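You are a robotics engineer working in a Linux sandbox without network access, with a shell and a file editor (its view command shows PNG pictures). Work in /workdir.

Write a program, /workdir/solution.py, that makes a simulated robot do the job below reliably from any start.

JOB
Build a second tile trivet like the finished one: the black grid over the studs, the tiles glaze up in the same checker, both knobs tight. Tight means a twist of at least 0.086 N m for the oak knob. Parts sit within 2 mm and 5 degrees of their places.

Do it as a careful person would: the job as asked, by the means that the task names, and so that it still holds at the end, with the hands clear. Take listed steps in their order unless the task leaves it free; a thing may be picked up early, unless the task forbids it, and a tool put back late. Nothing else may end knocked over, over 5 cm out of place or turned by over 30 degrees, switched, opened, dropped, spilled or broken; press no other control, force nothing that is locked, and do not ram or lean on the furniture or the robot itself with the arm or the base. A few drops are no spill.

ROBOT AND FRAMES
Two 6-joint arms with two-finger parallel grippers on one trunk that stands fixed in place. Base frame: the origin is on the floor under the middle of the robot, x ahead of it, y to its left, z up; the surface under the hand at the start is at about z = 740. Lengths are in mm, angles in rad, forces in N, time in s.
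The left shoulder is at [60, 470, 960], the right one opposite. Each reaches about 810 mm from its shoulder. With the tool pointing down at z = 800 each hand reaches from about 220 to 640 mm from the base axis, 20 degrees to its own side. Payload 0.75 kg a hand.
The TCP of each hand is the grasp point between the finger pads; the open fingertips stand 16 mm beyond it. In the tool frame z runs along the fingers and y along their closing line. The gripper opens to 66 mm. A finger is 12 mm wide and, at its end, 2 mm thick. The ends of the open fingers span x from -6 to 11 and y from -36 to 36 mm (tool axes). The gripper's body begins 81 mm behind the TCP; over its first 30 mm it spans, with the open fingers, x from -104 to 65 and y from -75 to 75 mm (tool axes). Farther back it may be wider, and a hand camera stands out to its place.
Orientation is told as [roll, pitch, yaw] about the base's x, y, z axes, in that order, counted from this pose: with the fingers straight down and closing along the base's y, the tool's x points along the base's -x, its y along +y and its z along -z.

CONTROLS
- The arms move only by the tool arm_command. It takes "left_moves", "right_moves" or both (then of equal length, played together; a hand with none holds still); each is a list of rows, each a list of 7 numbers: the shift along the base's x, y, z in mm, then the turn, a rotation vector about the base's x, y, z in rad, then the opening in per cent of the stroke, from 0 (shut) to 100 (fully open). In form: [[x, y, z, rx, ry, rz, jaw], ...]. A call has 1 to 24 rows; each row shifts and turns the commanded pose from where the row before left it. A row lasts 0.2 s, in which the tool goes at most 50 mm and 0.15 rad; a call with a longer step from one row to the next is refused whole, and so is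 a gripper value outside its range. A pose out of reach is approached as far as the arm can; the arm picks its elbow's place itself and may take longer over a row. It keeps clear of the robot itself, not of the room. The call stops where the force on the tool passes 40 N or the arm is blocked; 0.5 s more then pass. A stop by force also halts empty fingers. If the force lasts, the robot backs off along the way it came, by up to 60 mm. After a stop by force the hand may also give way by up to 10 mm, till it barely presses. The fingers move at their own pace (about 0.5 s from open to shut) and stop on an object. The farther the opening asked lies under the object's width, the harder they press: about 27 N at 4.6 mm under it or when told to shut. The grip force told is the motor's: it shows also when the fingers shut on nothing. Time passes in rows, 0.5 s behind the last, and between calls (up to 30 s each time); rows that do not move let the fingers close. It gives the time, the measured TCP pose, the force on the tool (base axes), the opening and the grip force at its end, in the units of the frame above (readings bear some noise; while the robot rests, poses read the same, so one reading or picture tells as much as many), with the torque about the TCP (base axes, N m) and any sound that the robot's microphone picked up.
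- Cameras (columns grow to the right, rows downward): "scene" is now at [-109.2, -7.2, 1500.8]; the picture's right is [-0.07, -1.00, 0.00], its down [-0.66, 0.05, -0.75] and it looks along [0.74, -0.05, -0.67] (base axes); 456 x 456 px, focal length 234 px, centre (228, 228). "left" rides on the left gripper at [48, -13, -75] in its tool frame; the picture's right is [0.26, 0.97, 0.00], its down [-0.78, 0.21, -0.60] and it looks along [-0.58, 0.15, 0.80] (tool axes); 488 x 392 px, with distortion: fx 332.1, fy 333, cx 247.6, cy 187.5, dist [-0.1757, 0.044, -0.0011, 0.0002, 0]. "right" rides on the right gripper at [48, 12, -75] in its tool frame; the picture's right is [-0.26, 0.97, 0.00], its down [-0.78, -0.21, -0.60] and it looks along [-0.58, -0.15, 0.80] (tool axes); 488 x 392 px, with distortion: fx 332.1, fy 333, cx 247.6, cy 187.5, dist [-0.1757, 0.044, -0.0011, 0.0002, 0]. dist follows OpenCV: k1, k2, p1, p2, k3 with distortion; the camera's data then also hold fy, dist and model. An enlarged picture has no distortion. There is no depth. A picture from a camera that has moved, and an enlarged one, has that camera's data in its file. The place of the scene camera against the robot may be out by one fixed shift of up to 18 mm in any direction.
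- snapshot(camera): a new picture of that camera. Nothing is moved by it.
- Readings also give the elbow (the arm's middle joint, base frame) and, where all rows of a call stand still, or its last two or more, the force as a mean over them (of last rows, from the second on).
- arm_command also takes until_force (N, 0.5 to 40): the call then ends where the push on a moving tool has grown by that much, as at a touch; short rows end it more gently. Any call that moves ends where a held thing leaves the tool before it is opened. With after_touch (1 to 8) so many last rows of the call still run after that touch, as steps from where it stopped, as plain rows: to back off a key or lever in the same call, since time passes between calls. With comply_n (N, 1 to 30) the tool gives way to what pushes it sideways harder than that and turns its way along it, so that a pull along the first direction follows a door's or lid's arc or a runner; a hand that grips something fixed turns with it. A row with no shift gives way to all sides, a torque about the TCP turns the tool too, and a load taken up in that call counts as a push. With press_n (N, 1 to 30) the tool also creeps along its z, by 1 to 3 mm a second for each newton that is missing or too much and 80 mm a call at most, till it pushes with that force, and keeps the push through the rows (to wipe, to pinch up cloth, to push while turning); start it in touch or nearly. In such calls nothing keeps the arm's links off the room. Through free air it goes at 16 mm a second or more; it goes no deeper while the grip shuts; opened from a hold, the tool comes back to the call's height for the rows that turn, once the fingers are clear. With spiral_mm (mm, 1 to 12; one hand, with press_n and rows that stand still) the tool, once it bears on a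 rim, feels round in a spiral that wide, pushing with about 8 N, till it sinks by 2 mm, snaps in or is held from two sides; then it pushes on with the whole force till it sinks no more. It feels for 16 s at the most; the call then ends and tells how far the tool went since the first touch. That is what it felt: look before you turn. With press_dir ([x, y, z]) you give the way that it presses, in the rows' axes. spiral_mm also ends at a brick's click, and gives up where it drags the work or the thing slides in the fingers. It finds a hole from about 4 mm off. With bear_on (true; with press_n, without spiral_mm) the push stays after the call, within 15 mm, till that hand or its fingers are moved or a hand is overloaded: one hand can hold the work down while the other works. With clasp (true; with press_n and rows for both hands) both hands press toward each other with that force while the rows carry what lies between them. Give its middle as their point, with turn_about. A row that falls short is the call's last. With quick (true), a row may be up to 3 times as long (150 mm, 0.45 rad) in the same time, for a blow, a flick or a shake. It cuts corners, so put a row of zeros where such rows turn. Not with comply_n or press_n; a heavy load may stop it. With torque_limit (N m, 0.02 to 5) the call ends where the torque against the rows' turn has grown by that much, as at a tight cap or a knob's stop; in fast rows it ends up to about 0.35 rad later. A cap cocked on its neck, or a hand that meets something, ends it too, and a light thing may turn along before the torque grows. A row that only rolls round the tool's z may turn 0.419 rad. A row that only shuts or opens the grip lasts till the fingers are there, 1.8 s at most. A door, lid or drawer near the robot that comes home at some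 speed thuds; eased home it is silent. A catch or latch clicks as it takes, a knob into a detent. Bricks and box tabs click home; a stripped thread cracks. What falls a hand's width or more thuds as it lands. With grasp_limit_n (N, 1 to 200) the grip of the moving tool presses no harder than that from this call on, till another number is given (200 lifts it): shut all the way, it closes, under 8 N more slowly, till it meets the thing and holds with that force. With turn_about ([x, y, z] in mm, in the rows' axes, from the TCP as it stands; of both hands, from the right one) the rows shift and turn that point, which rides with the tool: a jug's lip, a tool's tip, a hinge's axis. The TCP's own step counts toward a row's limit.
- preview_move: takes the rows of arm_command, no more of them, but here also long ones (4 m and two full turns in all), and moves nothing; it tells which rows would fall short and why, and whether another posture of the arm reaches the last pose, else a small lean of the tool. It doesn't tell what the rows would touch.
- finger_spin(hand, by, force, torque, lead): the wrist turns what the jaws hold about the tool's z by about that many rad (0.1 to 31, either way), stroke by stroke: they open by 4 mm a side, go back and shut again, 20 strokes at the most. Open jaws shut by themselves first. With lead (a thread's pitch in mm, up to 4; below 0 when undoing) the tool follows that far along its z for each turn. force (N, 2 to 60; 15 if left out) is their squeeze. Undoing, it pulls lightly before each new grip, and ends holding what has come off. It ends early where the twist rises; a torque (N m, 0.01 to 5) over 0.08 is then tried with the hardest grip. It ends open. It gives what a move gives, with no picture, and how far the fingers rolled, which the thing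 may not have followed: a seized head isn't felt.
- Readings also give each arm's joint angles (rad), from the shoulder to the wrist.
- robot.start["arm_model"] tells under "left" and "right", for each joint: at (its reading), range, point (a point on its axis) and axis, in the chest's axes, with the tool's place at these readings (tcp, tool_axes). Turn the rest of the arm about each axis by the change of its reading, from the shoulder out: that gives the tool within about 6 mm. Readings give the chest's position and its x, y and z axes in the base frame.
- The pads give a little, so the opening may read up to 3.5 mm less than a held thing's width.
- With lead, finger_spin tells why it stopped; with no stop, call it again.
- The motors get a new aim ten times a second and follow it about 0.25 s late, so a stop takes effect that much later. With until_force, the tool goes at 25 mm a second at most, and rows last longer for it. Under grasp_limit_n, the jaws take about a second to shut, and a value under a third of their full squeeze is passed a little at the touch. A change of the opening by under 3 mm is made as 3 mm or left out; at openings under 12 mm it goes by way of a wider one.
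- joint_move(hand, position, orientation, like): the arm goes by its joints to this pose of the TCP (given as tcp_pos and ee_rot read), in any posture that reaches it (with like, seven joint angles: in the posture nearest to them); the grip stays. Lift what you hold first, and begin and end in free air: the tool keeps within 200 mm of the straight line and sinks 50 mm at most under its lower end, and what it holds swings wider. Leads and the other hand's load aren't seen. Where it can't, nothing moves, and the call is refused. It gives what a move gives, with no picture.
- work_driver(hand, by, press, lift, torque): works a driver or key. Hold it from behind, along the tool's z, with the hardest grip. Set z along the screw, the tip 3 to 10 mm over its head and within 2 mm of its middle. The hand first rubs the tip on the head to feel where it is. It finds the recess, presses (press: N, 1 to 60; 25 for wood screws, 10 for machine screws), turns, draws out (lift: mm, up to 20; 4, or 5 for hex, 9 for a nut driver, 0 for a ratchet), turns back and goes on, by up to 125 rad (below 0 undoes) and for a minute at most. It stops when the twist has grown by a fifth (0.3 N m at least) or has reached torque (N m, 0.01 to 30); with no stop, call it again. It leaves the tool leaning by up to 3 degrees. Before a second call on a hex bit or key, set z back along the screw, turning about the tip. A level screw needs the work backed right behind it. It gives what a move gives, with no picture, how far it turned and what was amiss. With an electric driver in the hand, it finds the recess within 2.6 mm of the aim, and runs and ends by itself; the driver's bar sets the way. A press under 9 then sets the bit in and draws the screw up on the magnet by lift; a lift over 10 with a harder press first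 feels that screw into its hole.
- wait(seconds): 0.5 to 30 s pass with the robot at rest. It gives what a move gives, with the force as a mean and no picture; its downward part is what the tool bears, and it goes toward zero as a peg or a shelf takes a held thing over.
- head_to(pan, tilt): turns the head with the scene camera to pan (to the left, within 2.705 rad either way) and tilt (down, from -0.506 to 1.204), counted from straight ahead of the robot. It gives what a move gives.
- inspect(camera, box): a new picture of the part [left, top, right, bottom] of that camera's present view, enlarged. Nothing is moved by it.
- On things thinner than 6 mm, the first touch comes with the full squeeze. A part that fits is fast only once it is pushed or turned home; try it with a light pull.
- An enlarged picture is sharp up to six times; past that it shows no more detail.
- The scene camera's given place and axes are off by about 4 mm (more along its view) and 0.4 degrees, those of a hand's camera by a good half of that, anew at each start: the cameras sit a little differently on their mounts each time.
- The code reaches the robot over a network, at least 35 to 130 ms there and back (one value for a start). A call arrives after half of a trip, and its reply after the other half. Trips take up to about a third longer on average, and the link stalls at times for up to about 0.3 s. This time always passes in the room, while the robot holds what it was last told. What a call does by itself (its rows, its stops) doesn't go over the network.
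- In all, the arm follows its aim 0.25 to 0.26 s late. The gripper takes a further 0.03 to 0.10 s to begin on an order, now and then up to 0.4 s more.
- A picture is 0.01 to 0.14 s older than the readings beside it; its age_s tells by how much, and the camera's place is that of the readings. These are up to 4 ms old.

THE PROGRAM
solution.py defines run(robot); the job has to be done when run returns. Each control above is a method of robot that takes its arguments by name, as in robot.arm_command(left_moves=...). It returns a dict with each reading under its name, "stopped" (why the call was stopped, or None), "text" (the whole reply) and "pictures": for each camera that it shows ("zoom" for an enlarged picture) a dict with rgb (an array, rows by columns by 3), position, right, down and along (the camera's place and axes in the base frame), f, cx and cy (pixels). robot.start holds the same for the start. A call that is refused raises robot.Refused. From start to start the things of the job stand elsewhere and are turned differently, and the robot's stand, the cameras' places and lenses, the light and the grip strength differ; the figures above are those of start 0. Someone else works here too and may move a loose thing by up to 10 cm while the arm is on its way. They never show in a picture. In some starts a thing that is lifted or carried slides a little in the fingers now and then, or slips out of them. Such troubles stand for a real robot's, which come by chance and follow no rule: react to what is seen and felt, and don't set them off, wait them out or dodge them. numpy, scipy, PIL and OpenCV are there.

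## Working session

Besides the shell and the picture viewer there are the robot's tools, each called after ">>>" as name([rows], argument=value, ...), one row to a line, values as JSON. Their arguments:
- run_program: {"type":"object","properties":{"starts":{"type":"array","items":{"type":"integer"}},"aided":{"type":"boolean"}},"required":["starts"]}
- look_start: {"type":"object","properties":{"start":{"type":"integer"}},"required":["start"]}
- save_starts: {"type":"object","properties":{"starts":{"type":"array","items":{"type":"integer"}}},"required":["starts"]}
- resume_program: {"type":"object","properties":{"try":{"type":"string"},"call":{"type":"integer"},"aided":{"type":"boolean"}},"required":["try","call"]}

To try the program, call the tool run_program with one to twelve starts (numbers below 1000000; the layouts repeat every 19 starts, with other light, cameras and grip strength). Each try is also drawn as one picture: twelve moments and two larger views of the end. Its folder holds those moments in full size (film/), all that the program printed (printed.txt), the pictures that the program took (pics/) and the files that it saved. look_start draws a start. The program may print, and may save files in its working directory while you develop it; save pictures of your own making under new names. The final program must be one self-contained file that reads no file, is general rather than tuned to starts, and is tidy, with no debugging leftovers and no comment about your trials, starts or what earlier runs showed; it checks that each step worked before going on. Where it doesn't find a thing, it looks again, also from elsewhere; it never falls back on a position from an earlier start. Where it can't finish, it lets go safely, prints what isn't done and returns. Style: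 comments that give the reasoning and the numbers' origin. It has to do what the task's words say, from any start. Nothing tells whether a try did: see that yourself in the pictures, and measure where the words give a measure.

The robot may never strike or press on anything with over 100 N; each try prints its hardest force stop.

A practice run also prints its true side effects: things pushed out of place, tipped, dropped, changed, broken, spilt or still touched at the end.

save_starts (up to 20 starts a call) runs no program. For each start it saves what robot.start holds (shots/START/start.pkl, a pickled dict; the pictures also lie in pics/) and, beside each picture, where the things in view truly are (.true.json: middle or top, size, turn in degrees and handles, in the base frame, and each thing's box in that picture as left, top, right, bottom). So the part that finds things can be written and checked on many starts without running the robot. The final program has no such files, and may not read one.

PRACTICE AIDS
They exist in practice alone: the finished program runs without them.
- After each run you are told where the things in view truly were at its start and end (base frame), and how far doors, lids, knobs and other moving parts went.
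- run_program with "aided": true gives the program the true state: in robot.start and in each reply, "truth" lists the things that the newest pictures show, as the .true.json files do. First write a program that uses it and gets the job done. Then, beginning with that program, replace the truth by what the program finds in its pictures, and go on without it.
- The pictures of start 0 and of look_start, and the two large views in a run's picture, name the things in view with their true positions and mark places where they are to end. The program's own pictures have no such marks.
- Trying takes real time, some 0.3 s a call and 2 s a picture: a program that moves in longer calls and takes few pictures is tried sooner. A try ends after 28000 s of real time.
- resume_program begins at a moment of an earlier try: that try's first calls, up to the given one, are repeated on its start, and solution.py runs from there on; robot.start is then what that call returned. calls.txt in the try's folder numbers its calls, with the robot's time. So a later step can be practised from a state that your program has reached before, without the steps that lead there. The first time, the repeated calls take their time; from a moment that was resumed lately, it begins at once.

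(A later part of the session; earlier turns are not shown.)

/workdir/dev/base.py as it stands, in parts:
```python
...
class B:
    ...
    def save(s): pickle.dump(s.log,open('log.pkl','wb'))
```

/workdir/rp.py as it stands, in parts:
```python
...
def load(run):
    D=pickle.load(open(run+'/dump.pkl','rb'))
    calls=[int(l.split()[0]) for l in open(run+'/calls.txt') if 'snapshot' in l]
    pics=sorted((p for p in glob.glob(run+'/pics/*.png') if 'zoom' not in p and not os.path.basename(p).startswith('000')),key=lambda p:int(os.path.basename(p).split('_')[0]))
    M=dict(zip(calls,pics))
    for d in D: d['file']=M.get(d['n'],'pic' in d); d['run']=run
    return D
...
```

```bash
cd /workdir && diff -u dev_bak_1900/h_job.py dev/h_job.py; diff -u dev_bak_1900/f_survey.py dev/f_survey.py
```

```text
--- dev_bak_1900/h_job.py	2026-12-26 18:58:39.066238380 +0000
+++ dev/h_job.py	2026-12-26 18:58:47.728281838 +0000
@@ -715,13 +715,31 @@
             self.regrip(raised(self.stud(x), max(0.0, height - turned / (2 * np.pi))))
         raise Trouble('a knob does not get tight')
 
+    def sight_stud(self, x):
+        """Carry the held knob over the stud at x and see the stud itself, since the grid has play on it.
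+
+        Gives the knob's seat in the plinth's frame, turned so that the camera looks along the trivet and
+        if it can toward its middle: across it, too little of the grid's outline shows.
+        """
+        arm, outward = self.held.arm, np.sign(x) * self.plinth.pose[:3, 0]
+
+        def blindness(seat):
+            T = seat @ SPINNING_HOLD
+            return effort(arm, T, OPEN) + 2 * (T[:3, 1] @ outward) ** 2 - 0.5 * T[:3, 0] @ outward
+
+        seat = inv(self.plinth.pose) @ cheapest(look_alikes(Sighting(KNOB_SHAPE, self.stud(x), 1)), blindness)[1]
+        self.pin.put(self.stud(x), np.full(6, 1e-3), self.plinth)
+        # From 55 mm up and 10 mm past it, the stud shows mid-way between the knob and the picture's rim.
+        for height, past in ((55, 10), (45, 12), (70, 5)):
+            view = self.carry(self.plinth, seat @ pose(AHEAD * past), height)
+            if self.pin.see(view, arm.camera, [self.piece]):
+                return seat
+        raise Trouble('a stud is not to be seen')
+
     def put_on(self, knobs, x):
         """Fetch one of the knobs and push it onto the stud at x."""
-        seat = self.fetch(knobs, [SPINNING_HOLD], self.plinth, inv(self.plinth.pose) @ self.stud(x))
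-        view = self.carry(self.plinth, seat, 45)
-        # The grid has play on the studs, so the stud itself has to be seen.
-        self.pin.put(self.stud(x), np.full(6, 1e-3), self.plinth)
-        self.pin.see(view, self.held.arm.camera, [self.piece])
+        self.fetch(knobs, [SPINNING_HOLD], self.plinth, inv(self.plinth.pose) @ self.stud(x))
+        seat = self.sight_stud(x)
         if not any(self.thread_knob(seat, 1.5 * shift) for shift in [0 * UP] + SIDES):
             raise Trouble('a knob does not go onto its stud')
 
--- dev_bak_1900/f_survey.py	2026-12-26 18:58:39.065710909 +0000
+++ dev/f_survey.py	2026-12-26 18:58:47.727837587 +0000
@@ -58,6 +58,11 @@
     return cv2.filter2D(image, -1, kernel.astype(np.float32))
 
 
+def tones(log):
+    """How orange, how green and how bright colours are."""
+    return log @ np.float32(ORANGE), log @ np.float32(GREEN), log[..., 1]
+
+
 class Colours:
     """A picture's colours, as logarithms against the grey of the table, which is seen at the given spots.
 
@@ -71,16 +76,15 @@
         pixels = self.pixels(np.pad(spots, ((0, 0), (0, 1)), constant_values=TABLE))[None, ::5]
         table = sample(view.log, pixels)[sample(view.free, pixels, cv2.INTER_NEAREST) > 0]
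         table = table if len(table) else view.log.reshape(-1, 3)
-        self.log = view.log - np.median(table[table[:, 2] >= np.percentile(table[:, 2], 55)], 0)
-        self.orange, self.green = self.log @ np.float32(ORANGE), self.log @ np.float32(GREEN)
-        self.bright = self.log[..., 1].copy()
+        self.log = view.log      # shared, since the pictures are large; the fits use only its differences
+        self.log -= np.median(table[table[:, 2] >= np.percentile(table[:, 2], 55)], 0)
 
     def pixels(self, points):
         return self.view.pixels(apply(inv(self.camera.pose), points))
 
     def kinds(self, points, slack=0.0):
         """Which of a table of points show each material. Slack allows for sheen and for light from the wood nearby."""
-        orange, green, bright = (sample(image, self.pixels(points)) for image in (self.orange, self.green, self.bright))
+        orange, green, bright = tones(sample(self.log, self.pixels(points)))
         return {'green': (green > 0.15 - slack) & (bright > -1.3 - 2 * slack) & (orange > -0.15 - slack),
                 'cream': (abs(orange) < 0.22 + slack) & (abs(green) < 0.12 + slack / 2) & (bright > -0.5 - 4 * slack),
                 'clay': (abs(orange - 0.5) < 0.15 + slack) & (green < -0.1), 'oak': orange > 0.65}
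@@ -147,8 +151,7 @@
 
     def __init__(self, view, camera):
         super().__init__(view, camera, PLAN[(abs(PLAN - (510, 0)) < (190, 500)).all(-1)])
-        orange, green, bright = (self.plan(cv2.GaussianBlur(image, (0, 0), 1.5), 0)
-                                 for image in (self.orange, self.green, self.bright))
+        orange, green, bright = tones(self.plan(cv2.GaussianBlur(self.log, (0, 0), 1.5), 0))
         self.bare = (abs(orange) < 0.18) & (abs(green) < 0.12) & (bright > -0.7)
         self.board = (abs(orange - 0.4) < 0.22) & (abs(green + 0.15) < 0.15) & (bright > -0.7)
         # The table begins where most of the strip ahead of the robot has its colour for 20 mm on end.
@@ -164,21 +167,24 @@
 
     def plates(self, likeness, height, pockets, least):
         """Rough poses at which the outline of a plinth or grid fits a colour, the best first."""
-        image, points, yaws = self.plan(likeness, height), patch(150), np.radians(np.arange(0, 180, 4))
-        scores = []
-        for yaw in yaws:
+        image, points = self.plan(likeness, height), patch(150)
+        best, yaws = np.zeros_like(image), np.zeros(image.shape)
+        for yaw in np.radians(np.arange(0, 180, 4)):
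             local = points @ rot(UP * yaw)[:2, :2]
             gap = plate_gap(np.eye(4), local)
             hole = pockets & (abs(wrap(local, PITCH)).max(-1) < POCKET / 2) & (abs(local).max(-1) < BODY / 2)
-            scores.append(stands_out(image, (gap < 0) & ~hole, hole | (abs(gap - 12) < 8)))
-        return [flat_pose(*PLAN[cell], TABLE, yaws[np.argmax([score[cell] for score in scores])])
-                for cell in peaks(np.max(scores, 0), least, 150)]
+            score = stands_out(image, (gap < 0) & ~hole, hole | (abs(gap - 12) < 8))
+            best, yaws = np.maximum(best, score), np.where(score > best, yaw, yaws)
+        return [flat_pose(*PLAN[cell], TABLE, yaws[cell]) for cell in peaks(best, least, 150)]
+
+    def oaken(self):
+        return ramp(self.log @ np.float32(ORANGE), 0.5, 0.75)
 
     def plinths(self):
-        return self.plates(ramp(self.orange, 0.5, 0.75), PLINTH_TOP / 2, False, 0.55)
+        return self.plates(self.oaken(), PLINTH_TOP / 2, False, 0.55)
 
     def grids(self):
-        return self.plates(ramp(self.bright, -0.9, -1.4), RAILS + GRID_TOP / 2, True, 0.35)
+        return self.plates(ramp(self.log[..., 1], -0.9, -1.4), RAILS + GRID_TOP / 2, True, 0.35)
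 
     def candidates(self, score, least, taken):
         """The peaks of a score that lie on the table and off the plates in taken (pose, margin)."""
@@ -193,7 +199,7 @@
         warm, bare = self.plan(smooth @ np.float32([1.0, 0.0, -0.6]), 18), self.bare.astype(np.float32)
         table = self.plan(smooth @ np.float32([1.0, 0.0, -0.6]), 0)
         warm -= cv2.GaussianBlur(table * bare, (0, 0), 25) / (cv2.GaussianBlur(bare, (0, 0), 25) + 0.01)
-        orange, green = (self.plan(smooth @ np.float32(tint), 18) for tint in (ORANGE, GREEN))
+        orange, green, _ = tones(self.plan(smooth, 18))
         pale = ramp(orange, 0.25, 0.18) * ramp(abs(green), 0.15, 0.08)
         likeness = {'green': ramp(green, 0.1, 0.25), 'cream': (0.5 + 0.5 * ramp(warm, 0.01, 0.04)) * pale}
         distance, found, least = norm(patch(44)), [], {'green': 0.5, 'cream': 0.68}
@@ -211,7 +217,7 @@
     def oak(self, height, least, taken):
         """Points so high over the table at which a patch of oak shows that has a knob's size."""
         distance = norm(patch(40))
-        score = stands_out(self.plan(ramp(self.orange, 0.5, 0.75), height), distance < 15, abs(distance - 33) < 6)
+        score = stands_out(self.plan(self.oaken(), height), distance < 15, abs(distance - 33) < 6)
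         return [np.r_[spot, TABLE + height] for spot in self.candidates(score, least, taken)]
 
     def knobs(self, taken):
@@ -221,7 +227,7 @@
 
     def silhouettes(self, parts, margin):
         """A plan view of where these parts show, and of so many pixels round them."""
-        mask = np.zeros(self.bright.shape, np.float32)
+        mask = np.zeros(self.log.shape[:2], np.float32)
         for part in parts:
             corners = self.pixels(apply(part.pose, np.vstack(part.shape.corners)))
             cv2.fillConvexPoly(mask, cv2.convexHull(corners.round().astype(np.int32)), 1)
```

>>> run_program(starts=[110,111,112,113,114,115,116,117,118,119], aided=false)

```text
start 110: the program ran to its end; ended at 1189 s after 634 calls; force stops 0; side effects: none; picture: runs/048_start110/film.png
truly, at the start (base frame, mm): bare oak plinth middle [472.0, 25.0, 758.0], turned 0.0 degrees; black tile grid middle [483.0, -294.0, 764.0], turned -102.0 degrees; green tile middle [426.0, 329.0, 756.0], turned -94.0 degrees; cream tile middle [426.0, 181.0, 756.0], turned -89.0 degrees; green tile middle [426.0, 255.0, 756.0], turned -87.0 degrees; cream tile middle [500.0, 181.0, 756.0], turned -86.0 degrees; green tile middle [500.0, 329.0, 756.0], turned -91.0 degrees; cream tile middle [500.0, 255.0, 756.0], turned -93.0 degrees; green tile middle [574.0, 255.0, 756.0], turned -90.0 degrees; cream tile middle [574.0, 181.0, 756.0], turned -92.0 degrees; green tile middle [589.0, 325.0, 756.0], turned 38.0 degrees; oak knob middle [369.0, -524.0, 756.0], turned 155.0 degrees; oak knob middle [526.0, -439.0, 765.0], turned -102.0 degrees; tile board middle [500.0, 255.0, 744.0], turned -90.0 degrees; grid board middle [483.0, -294.0, 750.0], turned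 -102.0 degrees
truly, at the end (base frame, mm): bare oak plinth middle [414.0, 7.0, 758.0], turned -88.0 degrees; black tile grid middle [414.0, 7.0, 762.0], turned 92.0 degrees; green tile middle [468.0, 65.0, 766.0], turned -88.0 degrees; cream tile middle [413.0, 63.0, 766.0], turned -178.0 degrees; green tile middle [357.0, 61.0, 766.0], turned 91.0 degrees; cream tile middle [471.0, 9.0, 766.0], turned -88.0 degrees; green tile middle [414.0, 7.0, 766.0], turned -88.0 degrees; cream tile middle [359.0, 5.0, 766.0], turned -88.0 degrees; green tile middle [472.0, -47.0, 766.0], turned -88.0 degrees; cream tile middle [416.0, -49.0, 766.0], turned -178.0 degrees; green tile middle [360.0, -50.0, 766.0], turned 2.0 degrees; oak knob middle [411.0, 114.0, 781.0], turned -52.0 degrees; oak knob middle [417.0, -100.0, 781.0], turned -40.0 degrees; grid board middle [483.0, -294.0, 750.0], turned -102.0 degrees; tile board middle [500.0, 255.0, 744.0], turned -90.0 degrees

start 111: the program ran to its end; ended at 1200 s after 705 calls; force stops 0; side effects: none; picture: runs/048_start111/film.png
truly, at the start (base frame, mm): bare oak plinth middle [437.0, 62.0, 758.0], turned -15.0 degrees; black tile grid middle [419.0, -248.0, 764.0], turned -79.0 degrees; green tile middle [386.0, 419.0, 756.0], turned -95.0 degrees; cream tile middle [357.0, 277.0, 756.0], turned 165.0 degrees; green tile middle [373.0, 353.0, 756.0], turned 22.0 degrees; cream tile middle [457.0, 270.0, 756.0], turned -87.0 degrees; green tile middle [460.0, 418.0, 756.0], turned -92.0 degrees; cream tile middle [458.0, 344.0, 756.0], turned -94.0 degrees; green tile middle [539.0, 349.0, 756.0], turned 130.0 degrees; cream tile middle [531.0, 268.0, 756.0], turned -93.0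 degrees; green tile middle [534.0, 416.0, 756.0], turned -89.0 degrees; oak knob middle [373.0, -391.0, 765.0], turned -79.0 degrees; oak knob middle [496.0, -404.0, 756.0], turned -157.0 degrees; grid board middle [419.0, -248.0, 750.0], turned -79.0 degrees; tile board middle [458.0, 344.0, 744.0], turned -91.0 degrees
truly, at the end (base frame, mm): bare oak plinth middle [349.0, 38.0, 758.0], turned -89.0 degrees; black tile grid middle [350.0, 37.0, 762.0], turned 91.0 degrees; green tile middle [407.0, -18.0, 766.0], turned 1.0 degrees; cream tile middle [406.0, 38.0, 766.0], turned 1.0 degrees; green tile middle [295.0, -19.0, 766.0], turned -89.0 degrees; cream tile middle [349.0, 93.0, 766.0], turned 1.0 degrees; green tile middle [293.0, 93.0, 766.0], turned -89.0 degrees; cream tile middle [294.0, 37.0, 766.0], turned 91.0 degrees; green tile middle [405.0, 94.0, 766.0], turned 91.0 degrees; cream tile middle [351.0, -19.0, 766.0], turned -89.0 degrees; green tile middle [350.0, 37.0, 766.0], turned -179.0 degrees; oak knob middle [351.0, -69.0, 781.0], turned -26.0 degrees; oak knob middle [348.0, 145.0, 781.0], turned -124.0 degrees; tile board middle [458.0, 344.0, 744.0], turned -91.0 degrees; grid board middle [419.0, -248.0, 750.0], turned -79.0 degrees
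Starting over from a new look: a part is not where it was

start 112: the program ran to its end; ended at 1323 s after 724 calls; force stops 0; side effects: none; picture: runs/048_start112/film.png
truly, at the start (base frame, mm): bare oak plinth middle [532.0, -66.0, 758.0], turned -86.0 degrees; black tile grid middle [429.0, -387.0, 764.0], turned -92.0 degrees; green tile middle [450.0, 276.0, 756.0], turned -98.0 degrees; cream tile middle [427.0, 132.0, 756.0], turned -30.0 degrees; green tile middle [445.0, 202.0, 756.0], turned -91.0 degrees; cream tile middle [515.0, 123.0, 756.0], turned -90.0 degrees; green tile middle [524.0, 271.0, 756.0], turned -95.0 degrees; cream tile middle [519.0, 197.0, 756.0], turned -97.0 degrees; green tile middle [593.0, 193.0, 756.0], turned -94.0 degrees; cream tile middle [589.0, 119.0, 756.0], turned -96.0 degrees; green tile middle [598.0, 266.0, 756.0], turned -92.0 degrees; oak knob middle [391.0, -572.0, 756.0], turned -144.0 degrees; oak knob middle [454.0, -554.0, 756.0], turned 53.0 degrees; tile board middle [519.0, 197.0, 744.0], turned -94.0 degrees
truly, at the end (base frame, mm): bare oak plinth middle [411.0, -48.0, 758.0], turned -90.0 degrees; black tile grid middle [412.0, -48.0, 762.0], turned 90.0 degrees; green tile middle [355.0, 8.0, 766.0], turned 0.0 degrees; cream tile middle [411.0, 8.0, 766.0], turned 0.0 degrees; green tile middle [468.0, 9.0, 766.0], turned -90.0 degrees; cream tile middle [468.0, -47.0, 766.0], turned -90.0 degrees; green tile middle [412.0, -48.0, 766.0], turned -90.0 degrees; cream tile middle [356.0, -48.0, 766.0], turned -90.0 degrees; green tile middle [356.0, -103.0, 766.0], turned 90.0 degrees; cream tile middle [412.0, -103.0, 766.0], turned 180.0 degrees; green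 tile middle [468.0, -103.0, 766.0], turned -90.0 degrees; oak knob middle [411.0, -155.0, 781.0], turned -172.0 degrees; oak knob middle [411.0, 59.0, 781.0], turned 113.0 degrees; grid board middle [429.0, -387.0, 750.0], turned -92.0 degrees

start 113: the program ran to its end; ended at 1230 s after 689 calls; force stops 0; side effects: none; picture: runs/048_start113/film.png
truly, at the start (base frame, mm): bare oak plinth middle [393.0, 19.0, 758.0], turned -86.0 degrees; black tile grid middle [376.0, -298.0, 764.0], turned -93.0 degrees; green tile middle [326.0, 379.0, 756.0], turned -94.0 degrees; cream tile middle [326.0, 231.0, 756.0], turned -89.0 degrees; green tile middle [326.0, 305.0, 756.0], turned -87.0 degrees; cream tile middle [400.0, 231.0, 756.0], turned -86.0 degrees; green tile middle [400.0, 379.0, 756.0], turned -91.0 degrees; cream tile middle [400.0, 305.0, 756.0], turned -93.0 degrees; green tile middle [474.0, 305.0, 756.0], turned -90.0 degrees; cream tile middle [474.0, 231.0, 756.0], turned -92.0 degrees; green tile middle [474.0, 379.0, 756.0], turned -88.0 degrees; oak knob middle [278.0, -497.0, 756.0], turned -13.0 degrees; oak knob middle [442.0, -433.0, 765.0], turned -93.0 degrees; tile board middle [400.0, 305.0, 744.0], turned -90.0 degrees; finished tile trivet middle [685.0, 102.0, 769.0], turned -99.0 degrees; blue t-shirt middle [598.0, 604.0, 784.0], its own corners (two of the hem, then the upper outer ends) [[709.0, 608.0, 743.0], [595.0, 605.0, 741.0], [698.0, 675.0, 741.0], [673.0, 545.0, 741.0]], the middle of its top edge [475.0, 636.0, 743.0], 12% lying open
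truly, at the end (base frame, mm): bare oak plinth middle [329.0, 9.0, 758.0], turned -88.0 degrees; black tile grid middle [329.0, 8.0, 762.0], turned 92.0 degrees; green tile middle [387.0, -46.0, 766.0], turned -88.0 degrees; cream tile middle [273.0, 6.0, 766.0], turned 2.0 degrees; green tile middle [275.0, -50.0, 766.0], turned 2.0 degrees; cream tile middle [327.0, 64.0, 766.0], turned 92.0 degrees; green tile middle [329.0, 8.0, 766.0], turned -178.0 degrees; cream tile middle [332.0, -48.0, 766.0], turned -88.0 degrees; green tile middle [271.0, 62.0, 766.0], turned -88.0 degrees; cream tile middle [385.0, 10.0, 766.0], turned -88.0 degrees; green tile middle [383.0, 66.0, 766.0], turned 2.0 degrees; oak knob middle [333.0, -98.0, 781.0], turned 153.0 degrees; oak knob middle [325.0, 115.0, 781.0], turned -32.0 degrees; grid board middle [376.0, -298.0, 750.0], turned -93.0 degrees; tile board middle [400.0, 305.0, 744.0], turned -90.0 degrees; red napkin middle [569.0, -509.0, 758.0], its own corners [[564.0, -594.0, 741.0], [482.0, -475.0, 741.0], [512.0, -463.0, 741.0], [668.0, -476.0, 741.0]], 29% lying open
Starting over from a new look: the fingers did not get hold of the part
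Starting over from a new look: a tile does not lie flat in its pocket

start 114: the program ran to its end; ended at 1181 s after 616 calls; force stops 0; side effects: none; picture: runs/048_start114/film.png
truly, at the start (base frame, mm): bare oak plinth middle [530.0, 25.0, 758.0], turned -90.0 degrees; black tile grid middle [435.0, -271.0, 764.0], turned -88.0 degrees; green tile middle [450.0, 355.0, 756.0], turned -89.0 degrees; cream tile middle [420.0, 211.0, 754.0], turned -174.0 degrees; green tile middle [457.0, 282.0, 756.0], turned -82.0 degrees; cream tile middle [537.0, 214.0, 756.0], turned -81.0 degrees; green tile middle [524.0, 362.0, 756.0], turned -86.0 degrees; cream tile middle [530.0, 288.0, 756.0], turned -88.0 degrees; green tile middle [604.0, 294.0, 756.0], turned -85.0 degrees; cream tile middle [610.0, 221.0, 756.0], turned -87.0 degrees; green tile middle [598.0, 368.0, 756.0], turned -83.0 degrees; oak knob middle [367.0, -405.0, 765.0], turned -88.0 degrees; oak knob middle [465.0, -475.0, 756.0], turned -131.0 degrees; tile board middle [530.0, 288.0, 744.0], turned -85.0 degrees; grid board middle [435.0, -271.0, 750.0], turned -88.0 degrees
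truly, at the end (base frame, mm): bare oak plinth middle [400.0, 13.0, 758.0], turned -91.0 degrees; black tile grid middle [401.0, 14.0, 762.0], turned 89.0 degrees; green tile middle [346.0, 70.0, 766.0], turned 89.0 degrees; cream tile middle [401.0, 70.0, 766.0], turned -1.0 degrees; green tile middle [401.0, 14.0, 766.0], turned -91.0 degrees; cream tile middle [345.0, 15.0, 766.0], turned 179.0 degrees; green tile middle [457.0, 69.0, 766.0], turned -91.0 degrees; cream tile middle [457.0, 13.0, 766.0], turned -91.0 degrees; green tile middle [456.0, -43.0, 766.0], turned -1.0 degrees; cream tile middle [400.0, -42.0, 766.0], turned 179.0 degrees; green tile middle [344.0, -41.0, 766.0], turned -91.0 degrees; oak knob middle [403.0, 120.0, 781.0], turned -87.0 degrees; oak knob middle [398.0, -94.0, 781.0], turned -69.0 degrees; grid board middle [435.0, -271.0, 750.0], turned -88.0 degrees

start 115: the program ran to its end; ended at 1144 s after 635 calls; force stops 0; side effects: none; picture: runs/048_start115/film.png
truly, at the start (base frame, mm): bare oak plinth middle [480.0, 20.0, 758.0], turned -98.0 degrees; black tile grid middle [476.0, -300.0, 764.0], turned -89.0 degrees; green tile middle [426.0, 379.0, 756.0], turned -94.0 degrees; cream tile middle [426.0, 231.0, 756.0], turned -89.0 degrees; green tile middle [426.0, 305.0, 756.0], turned -87.0 degrees; cream tile middle [500.0, 231.0, 756.0], turned -86.0 degrees; green tile middle [500.0, 379.0, 756.0], turned -91.0 degrees; cream tile middle [500.0, 305.0, 756.0], turned -93.0 degrees; green tile middle [589.0, 306.0, 756.0], turned -7.0 degrees; cream tile middle [574.0, 231.0, 756.0], turned -92.0 degrees; green tile middle [574.0, 379.0, 756.0], turned -88.0 degrees; oak knob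 middle [405.0, -433.0, 765.0], turned -89.0 degrees; oak knob middle [340.0, -455.0, 756.0], turned 175.0 degrees; tile board middle [500.0, 305.0, 744.0], turned -90.0 degrees; grid board middle [476.0, -300.0, 750.0], turned -89.0 degrees
truly, at the end (base frame, mm): bare oak plinth middle [410.0, -12.0, 758.0], turned -90.0 degrees; black tile grid middle [411.0, -12.0, 762.0], turned 90.0 degrees; green tile middle [355.0, 44.0, 766.0], turned 90.0 degrees; cream tile middle [467.0, -13.0, 766.0], turned 0.0 degrees; green tile middle [411.0, -13.0, 766.0], turned 0.0 degrees; cream tile middle [411.0, 43.0, 766.0], turned -180.0 degrees; green tile middle [467.0, 44.0, 766.0], turned -90.0 degrees; cream tile middle [355.0, -12.0, 766.0], turned -90.0 degrees; green tile middle [467.0, -69.0, 766.0], turned 0.0 degrees; cream tile middle [411.0, -68.0, 766.0], turned -90.0 degrees; green tile middle [354.0, -68.0, 766.0], turned -91.0 degrees; oak knob middle [410.0, -119.0, 781.0], turned -28.0 degrees; oak knob middle [411.0, 95.0, 781.0], turned -94.0 degrees; grid board middle [476.0, -300.0, 750.0], turned -89.0 degrees; tile board middle [500.0, 305.0, 744.0], turned -90.0 degrees
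Starting over from a new look: a part is not where it was

start 116: the program ran to its end; ended at 1218 s after 641 calls; force stops 0; side effects: none; picture: runs/048_start116/film.png
truly, at the start (base frame, mm): bare oak plinth middle [494.0, -73.0, 758.0], turned -89.0 degrees; black tile grid middle [385.0, -376.0, 764.0], turned -89.0 degrees; green tile middle [355.0, 258.0, 756.0], turned 30.0 degrees; cream tile middle [342.0, 105.0, 755.0], turned 83.0 degrees; green tile middle [380.0, 187.0, 756.0], turned -85.0 degrees; cream tile middle [456.0, 115.0, 756.0], turned -84.0 degrees; green tile middle [452.0, 263.0, 756.0], turned -89.0 degrees; cream tile middle [454.0, 189.0, 756.0], turned -91.0 degrees; green tile middle [528.0, 191.0, 756.0], turned -88.0 degrees; cream tile middle [557.0, 127.0, 756.0], turned 73.0 degrees; green tile middle [526.0, 265.0, 756.0], turned -86.0 degrees; oak knob middle [314.0, -509.0, 765.0], turned -89.0 degrees; oak knob middle [477.0, -572.0, 756.0], turned 93.0 degrees; grid board middle [385.0, -376.0, 750.0], turned -89.0 degrees; tile board middle [454.0, 189.0, 744.0], turned -88.0 degrees
truly, at the end (base frame, mm): bare oak plinth middle [349.0, -64.0, 758.0], turned -92.0 degrees; black tile grid middle [349.0, -63.0, 762.0], turned 89.0 degrees; green tile middle [350.0, -63.0, 766.0], turned 88.0 degrees; cream tile middle [351.0, -7.0, 766.0], turned 179.0 degrees; green tile middle [294.0, -6.0, 766.0], turned 89.0 degrees; cream tile middle [405.0, -64.0, 766.0], turned -92.0 degrees; green tile middle [406.0, -8.0, 766.0], turned -91.0 degrees; cream tile middle [293.0, -62.0, 766.0], turned -91.0 degrees; green tile middle [404.0, -121.0, 766.0], turned -1.0 degrees; cream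 tile middle [348.0, -120.0, 766.0], turned 89.0 degrees; green tile middle [292.0, -118.0, 766.0], turned -91.0 degrees; oak knob middle [352.0, 43.0, 781.0], turned -35.0 degrees; oak knob middle [346.0, -170.0, 781.0], turned 68.0 degrees; grid board middle [385.0, -376.0, 750.0], turned -89.0 degrees

start 117: the program ran to its end; ended at 1246 s after 683 calls; force stops 0; side effects: none; picture: runs/048_start117/film.png
truly, at the start (base frame, mm): bare oak plinth middle [432.0, -78.0, 758.0], turned 135.0 degrees; black tile grid middle [419.0, -399.0, 764.0], turned -92.0 degrees; green tile middle [366.0, 272.0, 756.0], turned -94.0 degrees; cream tile middle [366.0, 124.0, 756.0], turned -89.0 degrees; green tile middle [366.0, 198.0, 756.0], turned -87.0 degrees; cream tile middle [440.0, 124.0, 756.0], turned -86.0 degrees; green tile middle [440.0, 272.0, 756.0], turned -91.0 degrees; cream tile middle [440.0, 198.0, 756.0], turned -93.0 degrees; green tile middle [514.0, 199.0, 756.0], turned -90.0 degrees; cream tile middle [514.0, 125.0, 756.0], turned -92.0 degrees; green tile middle [514.0, 273.0, 756.0], turned -88.0 degrees; oak knob middle [352.0, -564.0, 756.0], turned -106.0 degrees; oak knob middle [452.0, -570.0, 756.0], turned 17.0 degrees; tile board middle [440.0, 198.0, 744.0], turned -90.0 degrees; grid board middle [419.0, -399.0, 750.0], turned -92.0 degrees
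truly, at the end (base frame, mm): bare oak plinth middle [343.0, -53.0, 758.0], turned 88.0 degrees; black tile grid middle [343.0, -53.0, 762.0], turned 88.0 degrees; green tile middle [289.0, 5.0, 766.0], turned 179.0 degrees; cream tile middle [345.0, 3.0, 766.0], turned 178.0 degrees; green tile middle [398.0, -110.0, 766.0], turned 88.0 degrees; cream tile middle [400.0, -55.0, 766.0], turned -92.0 degrees; green tile middle [401.0, 2.0, 766.0], turned -91.0 degrees; cream tile middle [288.0, -52.0, 766.0], turned -92.0 degrees; green tile middle [286.0, -107.0, 766.0], turned -91.0 degrees; cream tile middle [342.0, -109.0, 766.0], turned -2.0 degrees; green tile middle [343.0, -53.0, 766.0], turned -92.0 degrees; oak knob middle [340.0, -160.0, 781.0], turned -133.0 degrees; oak knob middle [346.0, 53.0, 781.0], turned 104.0 degrees; grid board middle [419.0, -399.0, 750.0], turned -92.0 degrees
Starting over from a new look: a tile does not lie flat in its pocket

start 118: the program ran to its end; ended at 1116 s after 624 calls; force stops 0; side effects: none; picture: runs/048_start118/film.png
truly, at the start (base frame, mm): bare oak plinth middle [473.0, -17.0, 758.0], turned -38.0 degrees; black tile grid middle [433.0, -329.0, 764.0], turned -90.0 degrees; green tile middle [389.0, 334.0, 756.0], turned -92.0 degrees; cream tile middle [381.0, 186.0, 756.0], turned -169.0 degrees; green tile middle [393.0, 260.0, 756.0], turned -85.0 degrees; cream tile middle [470.0, 189.0, 756.0], turned -84.0 degrees; green tile middle [463.0, 337.0, 756.0], turned -89.0 degrees; cream tile middle [466.0, 263.0, 756.0], turned -91.0 degrees; green tile middle [540.0, 266.0, 756.0], turned -88.0 degrees; cream tile middle [544.0, 192.0, 756.0], turned -90.0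 degrees; green tile middle [537.0, 340.0, 756.0], turned -86.0 degrees; oak knob middle [360.0, -461.0, 765.0], turned -90.0 degrees; oak knob middle [316.0, -521.0, 756.0], turned 115.0 degrees; tile board middle [466.0, 263.0, 744.0], turned -88.0 degrees; grid board middle [433.0, -329.0, 750.0], turned -90.0 degrees
truly, at the end (base frame, mm): bare oak plinth middle [355.0, 2.0, 758.0], turned -88.0 degrees; black tile grid middle [355.0, 2.0, 762.0], turned 92.0 degrees; green tile middle [410.0, 60.0, 766.0], turned -178.0 degrees; cream tile middle [353.0, 58.0, 766.0], turned -178.0 degrees; green tile middle [355.0, 2.0, 766.0], turned 2.0 degrees; cream tile middle [300.0, 0.0, 766.0], turned -88.0 degrees; green tile middle [297.0, 56.0, 766.0], turned 92.0 degrees; cream tile middle [411.0, 4.0, 766.0], turned -88.0 degrees; green tile middle [413.0, -52.0, 766.0], turned 2.0 degrees; cream tile middle [357.0, -55.0, 766.0], turned -178.0 degrees; green tile middle [301.0, -56.0, 766.0], turned -88.0 degrees; oak knob middle [352.0, 109.0, 781.0], turned 95.0 degrees; oak knob middle [358.0, -105.0, 781.0], turned 177.0 degrees; grid board middle [433.0, -329.0, 750.0], turned -90.0 degrees; tile board middle [467.0, 263.0, 744.0], turned -88.0 degrees
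Starting over from a new look: the hand has come down on something
Starting over from a new look: the left arm stopped: stopped in row 17 (left hand): the held thing left the tool; the commanded pose is now the measured one

start 119: the program ran to its end; ended at 1454 s after 776 calls; force stops 0; side effects: none; picture: runs/048_start119/film.png
truly, at the start (base frame, mm): bare oak plinth middle [428.0, 23.0, 758.0], turned 162.0 degrees; black tile grid middle [418.0, -280.0, 764.0], turned -90.0 degrees; green tile middle [341.0, 372.0, 756.0], turned -30.0 degrees; cream tile middle [337.0, 222.0, 755.0], turned -130.0 degrees; green tile middle [372.0, 292.0, 756.0], turned -83.0 degrees; cream tile middle [451.0, 224.0, 756.0], turned -82.0 degrees; green tile middle [440.0, 371.0, 756.0], turned -87.0 degrees; cream tile middle [445.0, 298.0, 756.0], turned -89.0 degrees; green tile middle [519.0, 303.0, 756.0], turned -86.0 degrees; cream tile middle [569.0, 240.0, 753.0], turned -84.0 degrees; green tile middle [514.0, 377.0, 756.0], turned -84.0 degrees; oak knob middle [296.0, -363.0, 756.0], turned -77.0 degrees; oak knob middle [495.0, -450.0, 756.0], turned 55.0 degrees; grid board middle [418.0, -280.0, 750.0], turned -90.0 degrees; tile board middle [445.0, 298.0, 744.0], turned -86.0 degrees
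truly, at the end (base frame, mm): bare oak plinth middle [348.0, 19.0, 758.0], turned 93.0 degrees; black tile grid middle [349.0, 19.0, 762.0], turned 93.0 degrees; green tile middle [408.0, -33.0, 766.0], turned 3.0 degrees; cream tile middle [405.0, 22.0, 766.0], turned -87.0 degrees; green tile middle [401.0, 79.0, 766.0], turned -177.0 degrees; cream tile middle [346.0, 75.0, 766.0], turned -87.0 degrees; green tile middle [289.0, 72.0, 766.0], turned -87.0 degrees; cream tile middle [293.0, 16.0, 766.0], turned -176.0 degrees; green tile middle [296.0, -40.0, 766.0], turned -87.0 degrees; cream tile middle [352.0, -36.0, 766.0], turned -177.0 degrees; green tile middle [349.0, 19.0, 766.0], turned 3.0 degrees; oak knob middle [354.0, -87.0, 781.0], turned 29.0 degrees; oak knob middle [342.0, 126.0, 781.0], turned 88.0 degrees; grid board middle [418.0, -280.0, 750.0], turned -90.0 degrees; tile board middle [445.0, 297.0, 744.0], turned -86.0 degrees
Starting over from a new look: the left arm stopped: stopped in row 20 (left hand): the held thing left the tool; the commanded pose is now the measured one
Starting over from a new look: a tile does not lie flat in its pocket
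Starting over from a new look: the part is not to be seen between the fingers
```

```bash
cd /workdir && ls runs/048_start110 runs/048_start110/film | head -40; for s in 110 111 112 113 114 115 116 117 118 119; do echo "== $s"; cat runs/048_start$s/printed.txt | cut -c1-200; grep -c . runs/048_start$s/calls.txt; grep -i "finger_spin" runs/048_start$s/calls.txt | cut -c1-260; done
```

```text
runs/048_start110:
calls.txt
film
film.png
pics
printed.txt
solution.py

runs/048_start110/film:
00_0s.png
01_59s.png
02_97s.png
03_158s.png
04_212s.png
05_303s.png
06_380s.png
07_522s.png
08_651s.png
09_897s.png
10_1049s.png
11_1189s.png
== 110
634
== 111
Starting over from a new look: a part is not where it was
705
== 112
724
== 113
Starting over from a new look: the fingers did not get hold of the part
Starting over from a new look: a tile does not lie flat in its pocket
689
== 114
616
== 115
Starting over from a new look: a part is not where it was
635
== 116
641
== 117
Starting over from a new look: a tile does not lie flat in its pocket
683
== 118
Starting over from a new look: the hand has come down on something
Starting over from a new look: the left arm stopped: stopped in row 17 (left hand): the held thing left the tool; the commanded pose is now the measured one
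624
== 119
Starting over from a new look: the left arm stopped: stopped in row 20 (left hand): the held thing left the tool; the commanded pose is now the measured one
Starting over from a new look: a tile does not lie flat in its pocket
Starting over from a new look: the part is not to be seen between the fingers
776
```

View /workdir/runs/048_start119/film.png

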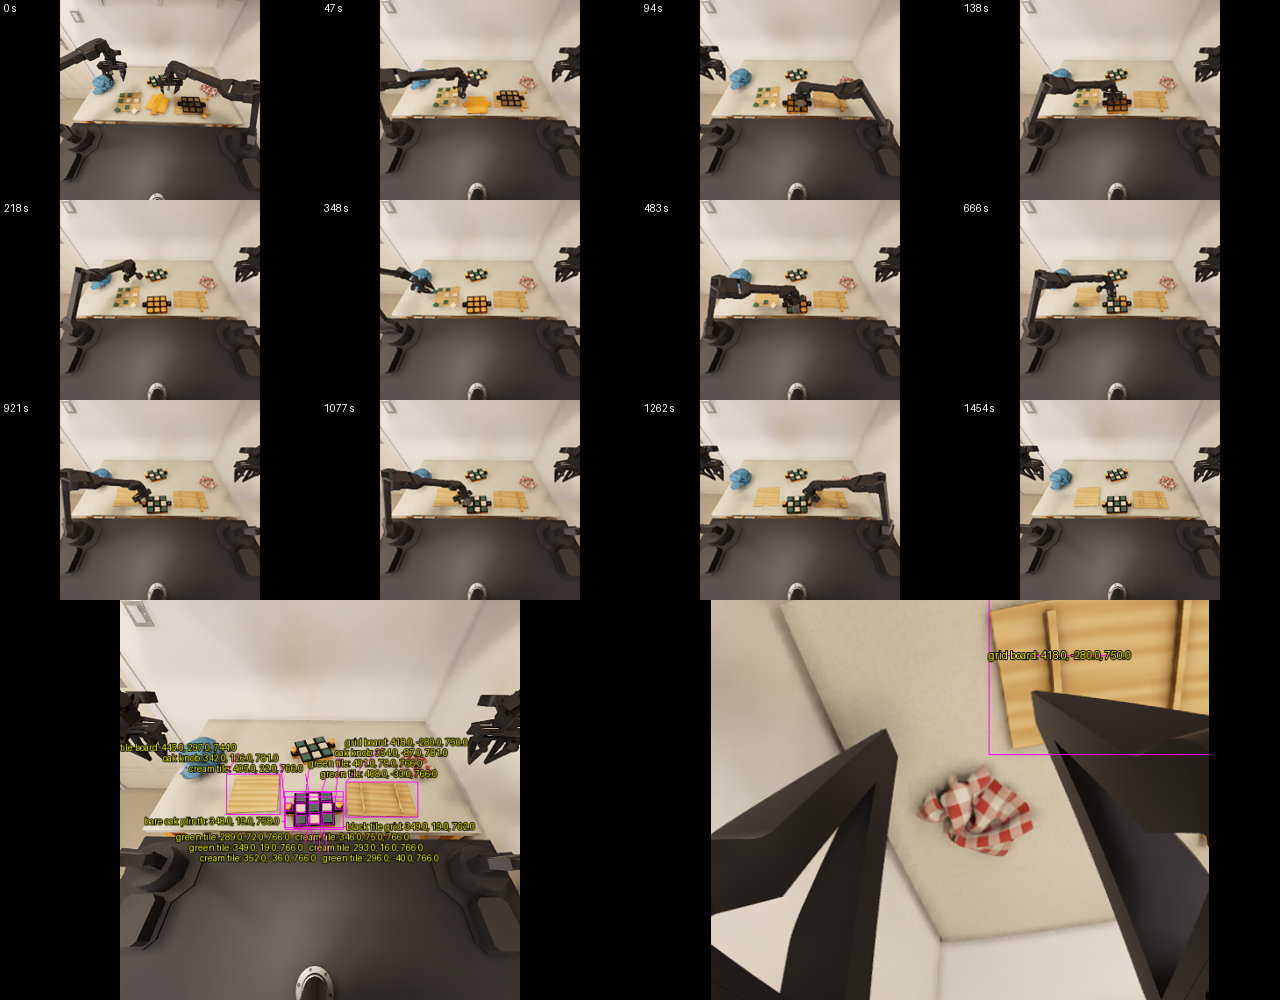

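```bash
cd /workdir && tail -40 runs/048_start110/calls.txt | cut -c1-220; ls runs/048_start110/pics | wc -l; ls runs/048_start110/pics | tail -8
```

```text
595 1144.2 s wait
596 1145.3 s wait
597 1146.1 s arm_command
598 1147.2 s wait
599 1148.2 s wait
600 1149.3 s wait
601 1150.1 s arm_command
602 1151.2 s wait
603 1152.2 s wait
604 1153.3 s wait
605 1154.1 s arm_command
606 1155.2 s wait
607 1156.2 s wait
608 1157.3 s wait
609 1158.1 s arm_command
610 1159.2 s wait
611 1160.2 s wait
612 1161.3 s wait
613 1162.1 s arm_command
614 1163.2 s wait
615 1164.2 s wait
616 1165.3 s wait
617 1166.1 s arm_command
618 1167.2 s wait
619 1168.2 s wait
620 1169.3 s wait
621 1170.3 s arm_command
622 1172.3 s arm_command
623 1172.4 s snapshot
624 1173.7 s arm_command
625 1175.3 s joint_move
626 1175.4 s inspect
627 1175.5 s inspect
628 1175.5 s inspect
629 1175.6 s inspect
630 1175.7 s inspect
631 1175.8 s inspect
632 1175.9 s inspect
633 1176.0 s inspect
634 1188.7 s inspect
304
681_zoom.json
681_zoom.png
682_zoom.json
682_zoom.png
683_zoom.json
683_zoom.png
684_zoom.json
684_zoom.png
```

```bash
cd /workdir && sed -n 640,860p dev/h_job.py
```

```text
        arm.follow(way)
        self.touched()
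        self.look_over()
        return (inv(self.grid.pose @ seat) @ self.piece.pose)[2, 3] < GRID_TOP - 2

    def set_tile(self, pocket, parts):
        seat = self.fetch(parts, TILE_HOLDS, self.grid, pocket_pose(np.eye(4), pocket))
        arm = self.held.arm
        self.carry(self.grid, seat, 40)
        any(self.slide_in(seat) for _ in range(3))
        self.release(back=70)
        self.bare.remove(pocket)
        self.set_filled(self.filled | {pocket})
        view = arm.look()
        self.see_plate(arm, view, self.grid)
        if not self.check_tile(view, arm.camera, pocket)[0]:
            self.set_filled(self.filled - {pocket})
            raise Trouble('a tile does not lie flat in its pocket')

    def thread_knob(self, seat, shift):
        """One attempt to push the held knob onto its stud; tells whether it sank by the 6 mm of plain bore."""
        arm = self.held.arm

        def over(height):
            return self.tool_for(self.plinth.pose @ seat @ pose(shift + UP * height))

        arm.move(over(STUD_END + 6), 12)
        self.look_over()
        arm.settle(over(STUD_END + 3), 0.6, 0)
        arm.push([over(0)], 2)
        self.touched()
        self.look_over()
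        return (inv(self.plinth.pose @ seat) @ self.piece.pose)[2, 3] < STUD_END - 3

    def regrip(self, T):
        """Open, roll back, and shut on the knob at T again. A few mm off, the fingers find its middle by themselves."""
        arm = self.held.arm
        arm.grip(opening_for(KNOB_SHAPE, SPINNING_HOLD) - 3)
        arm.roll(-1.6 - arm.wrist)
        goal = T @ SPINNING_HOLD
        goal = pose(goal[:3, 3], rot(UP * (yaw_of(arm.pose) - yaw_of(goal))) @ goal[:3, :3])
        miss = twist_between(arm.pose, goal)
        if norm(miss[:3]) > 3.5 or norm(miss[3:]) > 0.07:
            arm.settle(goal, 1.5, 0, 2)
            arm.relax()
        arm.grip(0)
        if not arm.holds(WIDTHS[KNOB_SHAPE], 5):
            raise Trouble('a knob has come off its stud')

    def is_tight(self):
        """Turn the held knob on in small steps, and tell whether it has taken the twist asked for."""
        arm, twists = self.held.arm, []
        for _ in range(8):      # against a seated knob, each such step adds up to 0.2 N m
            arm.roll(0.04)
            twists.append(arm.twist())
            if not arm.holds(WIDTHS[KNOB_SHAPE]):
                return False
            if twists[-1] > TIGHT:
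                return True
        return np.mean(twists[1:]) > SLIPPING

    def tighten(self, x):
        """Screw the held knob down, stroke by stroke, till it is tight."""
        arm, turned = self.held.arm, 0.0
        self.held = self.held._replace(goal=None)
        height = (inv(self.stud(x)) @ self.piece.pose)[2, 3].clip(0, STUD_END - 6)
        arm.relax()
        askew = twist_between(self.piece.local, inv(SPINNING_HOLD))
        if norm(askew[:2]) > 3 or norm(askew[3:5]) > 0.07:       # it has slid in the fingers
            self.regrip(raised(self.stud(x), height))
        for _ in range(24):      # the thread has a pitch of 1 mm and takes about 35 rad, or 11 strokes
            start = arm.wrist
            if (arm.roll(min(3.3, 2.8 - start), torque_limit=0.12) or arm.twist() > 0.13) and self.is_tight():
                return
            turned += arm.wrist - start
            self.regrip(raised(self.stud(x), max(0.0, height - turned / (2 * np.pi))))
        raise Trouble('a knob does not get tight')

    def sight_stud(self, x):
        """Carry the held knob over the stud at x and see the stud itself, since the grid has play on it.

        Gives the knob's seat in the plinth's frame, turned so that the camera looks along the trivet and
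        if it can toward its middle: across it, too little of the grid's outline shows.
        """
        arm, outward = self.held.arm, np.sign(x) * self.plinth.pose[:3, 0]

        def blindness(seat):
            T = seat @ SPINNING_HOLD
            return effort(arm, T, OPEN) + 2 * (T[:3, 1] @ outward) ** 2 - 0.5 * T[:3, 0] @ outward

        seat = inv(self.plinth.pose) @ cheapest(look_alikes(Sighting(KNOB_SHAPE, self.stud(x), 1)), blindness)[1]
        self.pin.put(self.stud(x), np.full(6, 1e-3), self.plinth)
        # From 55 mm up and 10 mm past it, the stud shows mid-way between the knob and the picture's rim.
        for height, past in ((55, 10), (45, 12), (70, 5)):
            view = self.carry(self.plinth, seat @ pose(AHEAD * past), height)
            if self.pin.see(view, arm.camera, [self.piece]):
                return seat
        raise Trouble('a stud is not to be seen')

    def put_on(self, knobs, x):
        """Fetch one of the knobs and push it onto the stud at x."""
        self.fetch(knobs, [SPINNING_HOLD], self.plinth, inv(self.plinth.pose) @ self.stud(x))
        seat = self.sight_stud(x)
        if not any(self.thread_knob(seat, 1.5 * shift) for shift in [0 * UP] + SIDES):
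            raise Trouble('a knob does not go onto its stud')

    def screw_knob(self):
        """Finish a knob that is on its stud already, or else screw on the next; a fallen one is stood up first."""
        studs = [x for x in STUDS if x not in self.tight]
        self.loose = [part for part in self.loose if part.shape is KNOB_SHAPE]      # no tile is left to be loose
        knobs = self.gather([KNOB_SHAPE], len(studs))
        standing = [knob for knob in knobs if tilt_of(knob.pose) < 0.2]
        begun = [(x, knob) for x in studs for knob in standing if norm(knob.pose[:2, 3] - self.stud(x)[:2, 3]) < 7]
        fallen = [knob for knob in knobs if tilt_of(knob.pose) >= 0.2]
        if begun:
            x, knob = begun[0]
            plan = plan_carry(self.arms, [knob], [SPINNING_HOLD], knob.pose, [])
            if plan is None:
                raise Trouble('a stud is out of reach')
            self.take(plan)
        elif fallen:
            return self.set_aside(fallen[0])
        elif standing:
            x = studs[0]
            self.put_on(standing, x)
        else:
            raise Trouble('a knob is not to be seen')
        arm = self.held.arm
        self.tighten(x)
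        self.touched()
        self.release(14, back=50)
        view = arm.look()
        self.see_plate(arm, view, self.grid)
        seat = self.stud(x)
        seen = try_pose(view, arm.camera.pose, KNOB_SHAPE, seat, lying(1.5, 0.01, 3, 0.01), self.around(seat))
        if seen.support < 0.55 or (inv(seat) @ seen.pose)[2, 3] > 3:
            raise Trouble('a knob is not down on the grid')
        self.tight.add(x)

    # ---- all of it

    def undone(self):
        """What is left to do, in words."""
        tiles, knobs = len(POCKETS - self.filled), len(STUDS) - len(self.tight)
        return ', '.join(words for words, left in (('the grid is not over the studs', not self.grid_on),
                                                   (f'{tiles} of the tiles not set', tiles),
                                                   (f'{knobs} of the knobs not tight', knobs)) if left)

    def work(self):
        """Look over the table and do the next stage of the job. Tells whether all was found done."""
        self.take_stock()
        if self.filled and not self.grid_on:
            raise Trouble('the grid does not lie flat round the tiles')
        if not self.grid_on:
            plan = self.plan_drag() if self.drags < 3 else None
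            if plan:
                self.drags += 1
                self.drag(plan)
            else:
                self.lay_grid()
        elif self.filled != POCKETS:
            self.fill_pockets()
        elif len(self.tight) < len(STUDS):
            self.screw_knob()
        else:
            return True
        return False

    def let_go(self):
        """After a step that failed: put back what is still held, unless it has met the trivet, and open the hands."""
        try:
            if self.held:
                _, arm, body, hold, home = self.held
                arm.relax()
                if home is None or not arm.holds(width_of(body.shape, hold)):
                    self.release()
                else:
                    lifted = self.tool_for(raised(body.pose, TABLE + 60 - body.position[2]))
                    arm.travel(self.tool_for(raised(home, 30)), lifted[2, 3])
                    self.set_down(home)
        except Exception as trouble:
            print('Letting go where the hand is:', trouble)
        if self.held:
            self.held.part.put(self.held.part.pose, np.ones(6))
            self.held = None
        for arm in self.arms:
            if arm.jaw == 0:
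                arm.grip(min(OPEN, arm.width + 10))


def run(robot):
    job, history = Job(robot), []
    # A part that falls takes up to four rounds to stand up again. After 24 without any gain it gives up.
    while history.count(job.undone()) < 24:
        try:
            if job.work():
                return
        except Exception as trouble:      # whatever it was, the hands are freed and the table is looked over anew
            print('Starting over from a new look:', trouble)
            job.let_go()
        history.append(job.undone())
    for arm in job.arms:
        arm.park()
    print('Not done:', job.undone() or 'the last check of the trivet')
```

```bash
cd /workdir && grep -n "^TIGHT\|^SLIPPING" -A2 dev/*.py | cut -c1-200; grep -n "def twist" -A14 dev/e_arm.py; cat > fin.py <<'EOF'
import sys, glob, json, numpy as np, cv2
from PIL import Image
run = sys.argv[1]
ends = dict(a.split(':') for a in sys.argv[2:])
tiles = []
for s, xy in ends.items():
    x, y = map(float, xy.split(','))
    best = None
    for f in sorted(glob.glob(f'runs/{run}_start{s}/pics/*_zoom.json'))[-9:]:
        c = json.load(open(f))
        d = np.array([x, y, 770]) - c['position']
        z = d @ c['along']
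        u, v = c['f'] * (d @ c['right']) / z + c['cx'], c['f'] * (d @ c['down']) / z + c['cy']
        im = Image.open(f[:-5] + '.png')
        m = min(u, v, im.width - u, im.height - v) / (c['f'] / z)
        if best is None or m >= best[0]:
            best = (m, im, u, v, c['f'] / z)
    m, im, u, v, k = best
    crop = np.array(im.convert('RGB').crop((int(u - 150 * k), int(v - 105 * k), int(u + 150 * k), int(v + 105 * k))).resize((400, 280), Image.BICUBIC))
    cv2.putText(crop, s, (5, 20), 0, 0.7, (255, 0, 0), 2)
    tiles.append(crop)
while len(tiles) % 4:
    tiles.append(np.zeros_like(tiles[0]))
Image.fromarray(np.vstack([np.hstack(tiles[i:i + 4]) for i in range(0, len(tiles), 4)])).save('v/ends.png')
EOF
python fin.py 048 110:414,7 111:350,37 112:412,-48 113:329,8 114:401,14 115:411,-12 116:349,-63 117:343,-53 118:355,2 119:349,19
```

```text
dev/h_job.py:6:TIGHT, SLIPPING = 0.22, 0.14      # enough as one reading; enough as a mean, where a weak grip slips on the knob
dev/h_job.py-7-Stock = namedtuple('Stock', 'survey plinth loose')      # the plinth's pose is in the head camera's frame
dev/h_job.py-8-
259:    def twist(self):
260-        """The torque of the last joint (N m), as a mean of a few readings."""
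261-        readings = []
262-        for _ in range(3):
263-            self.read(self.robot.wait(seconds=0.5))
264-            readings.append(-self.moment @ self.reading[:3, 2])
265-        return np.mean(readings)
266-
267-    def grip(self, opening):
268-        self.jaw = opening
269-        self.send([np.zeros(6)])
270-
271-    def holds(self, width, within=4.0):
272-        """Whether the jaws read about a part's width; their pads give by up to 3.5 mm."""
273-        return abs(self.width - width) <= within
```

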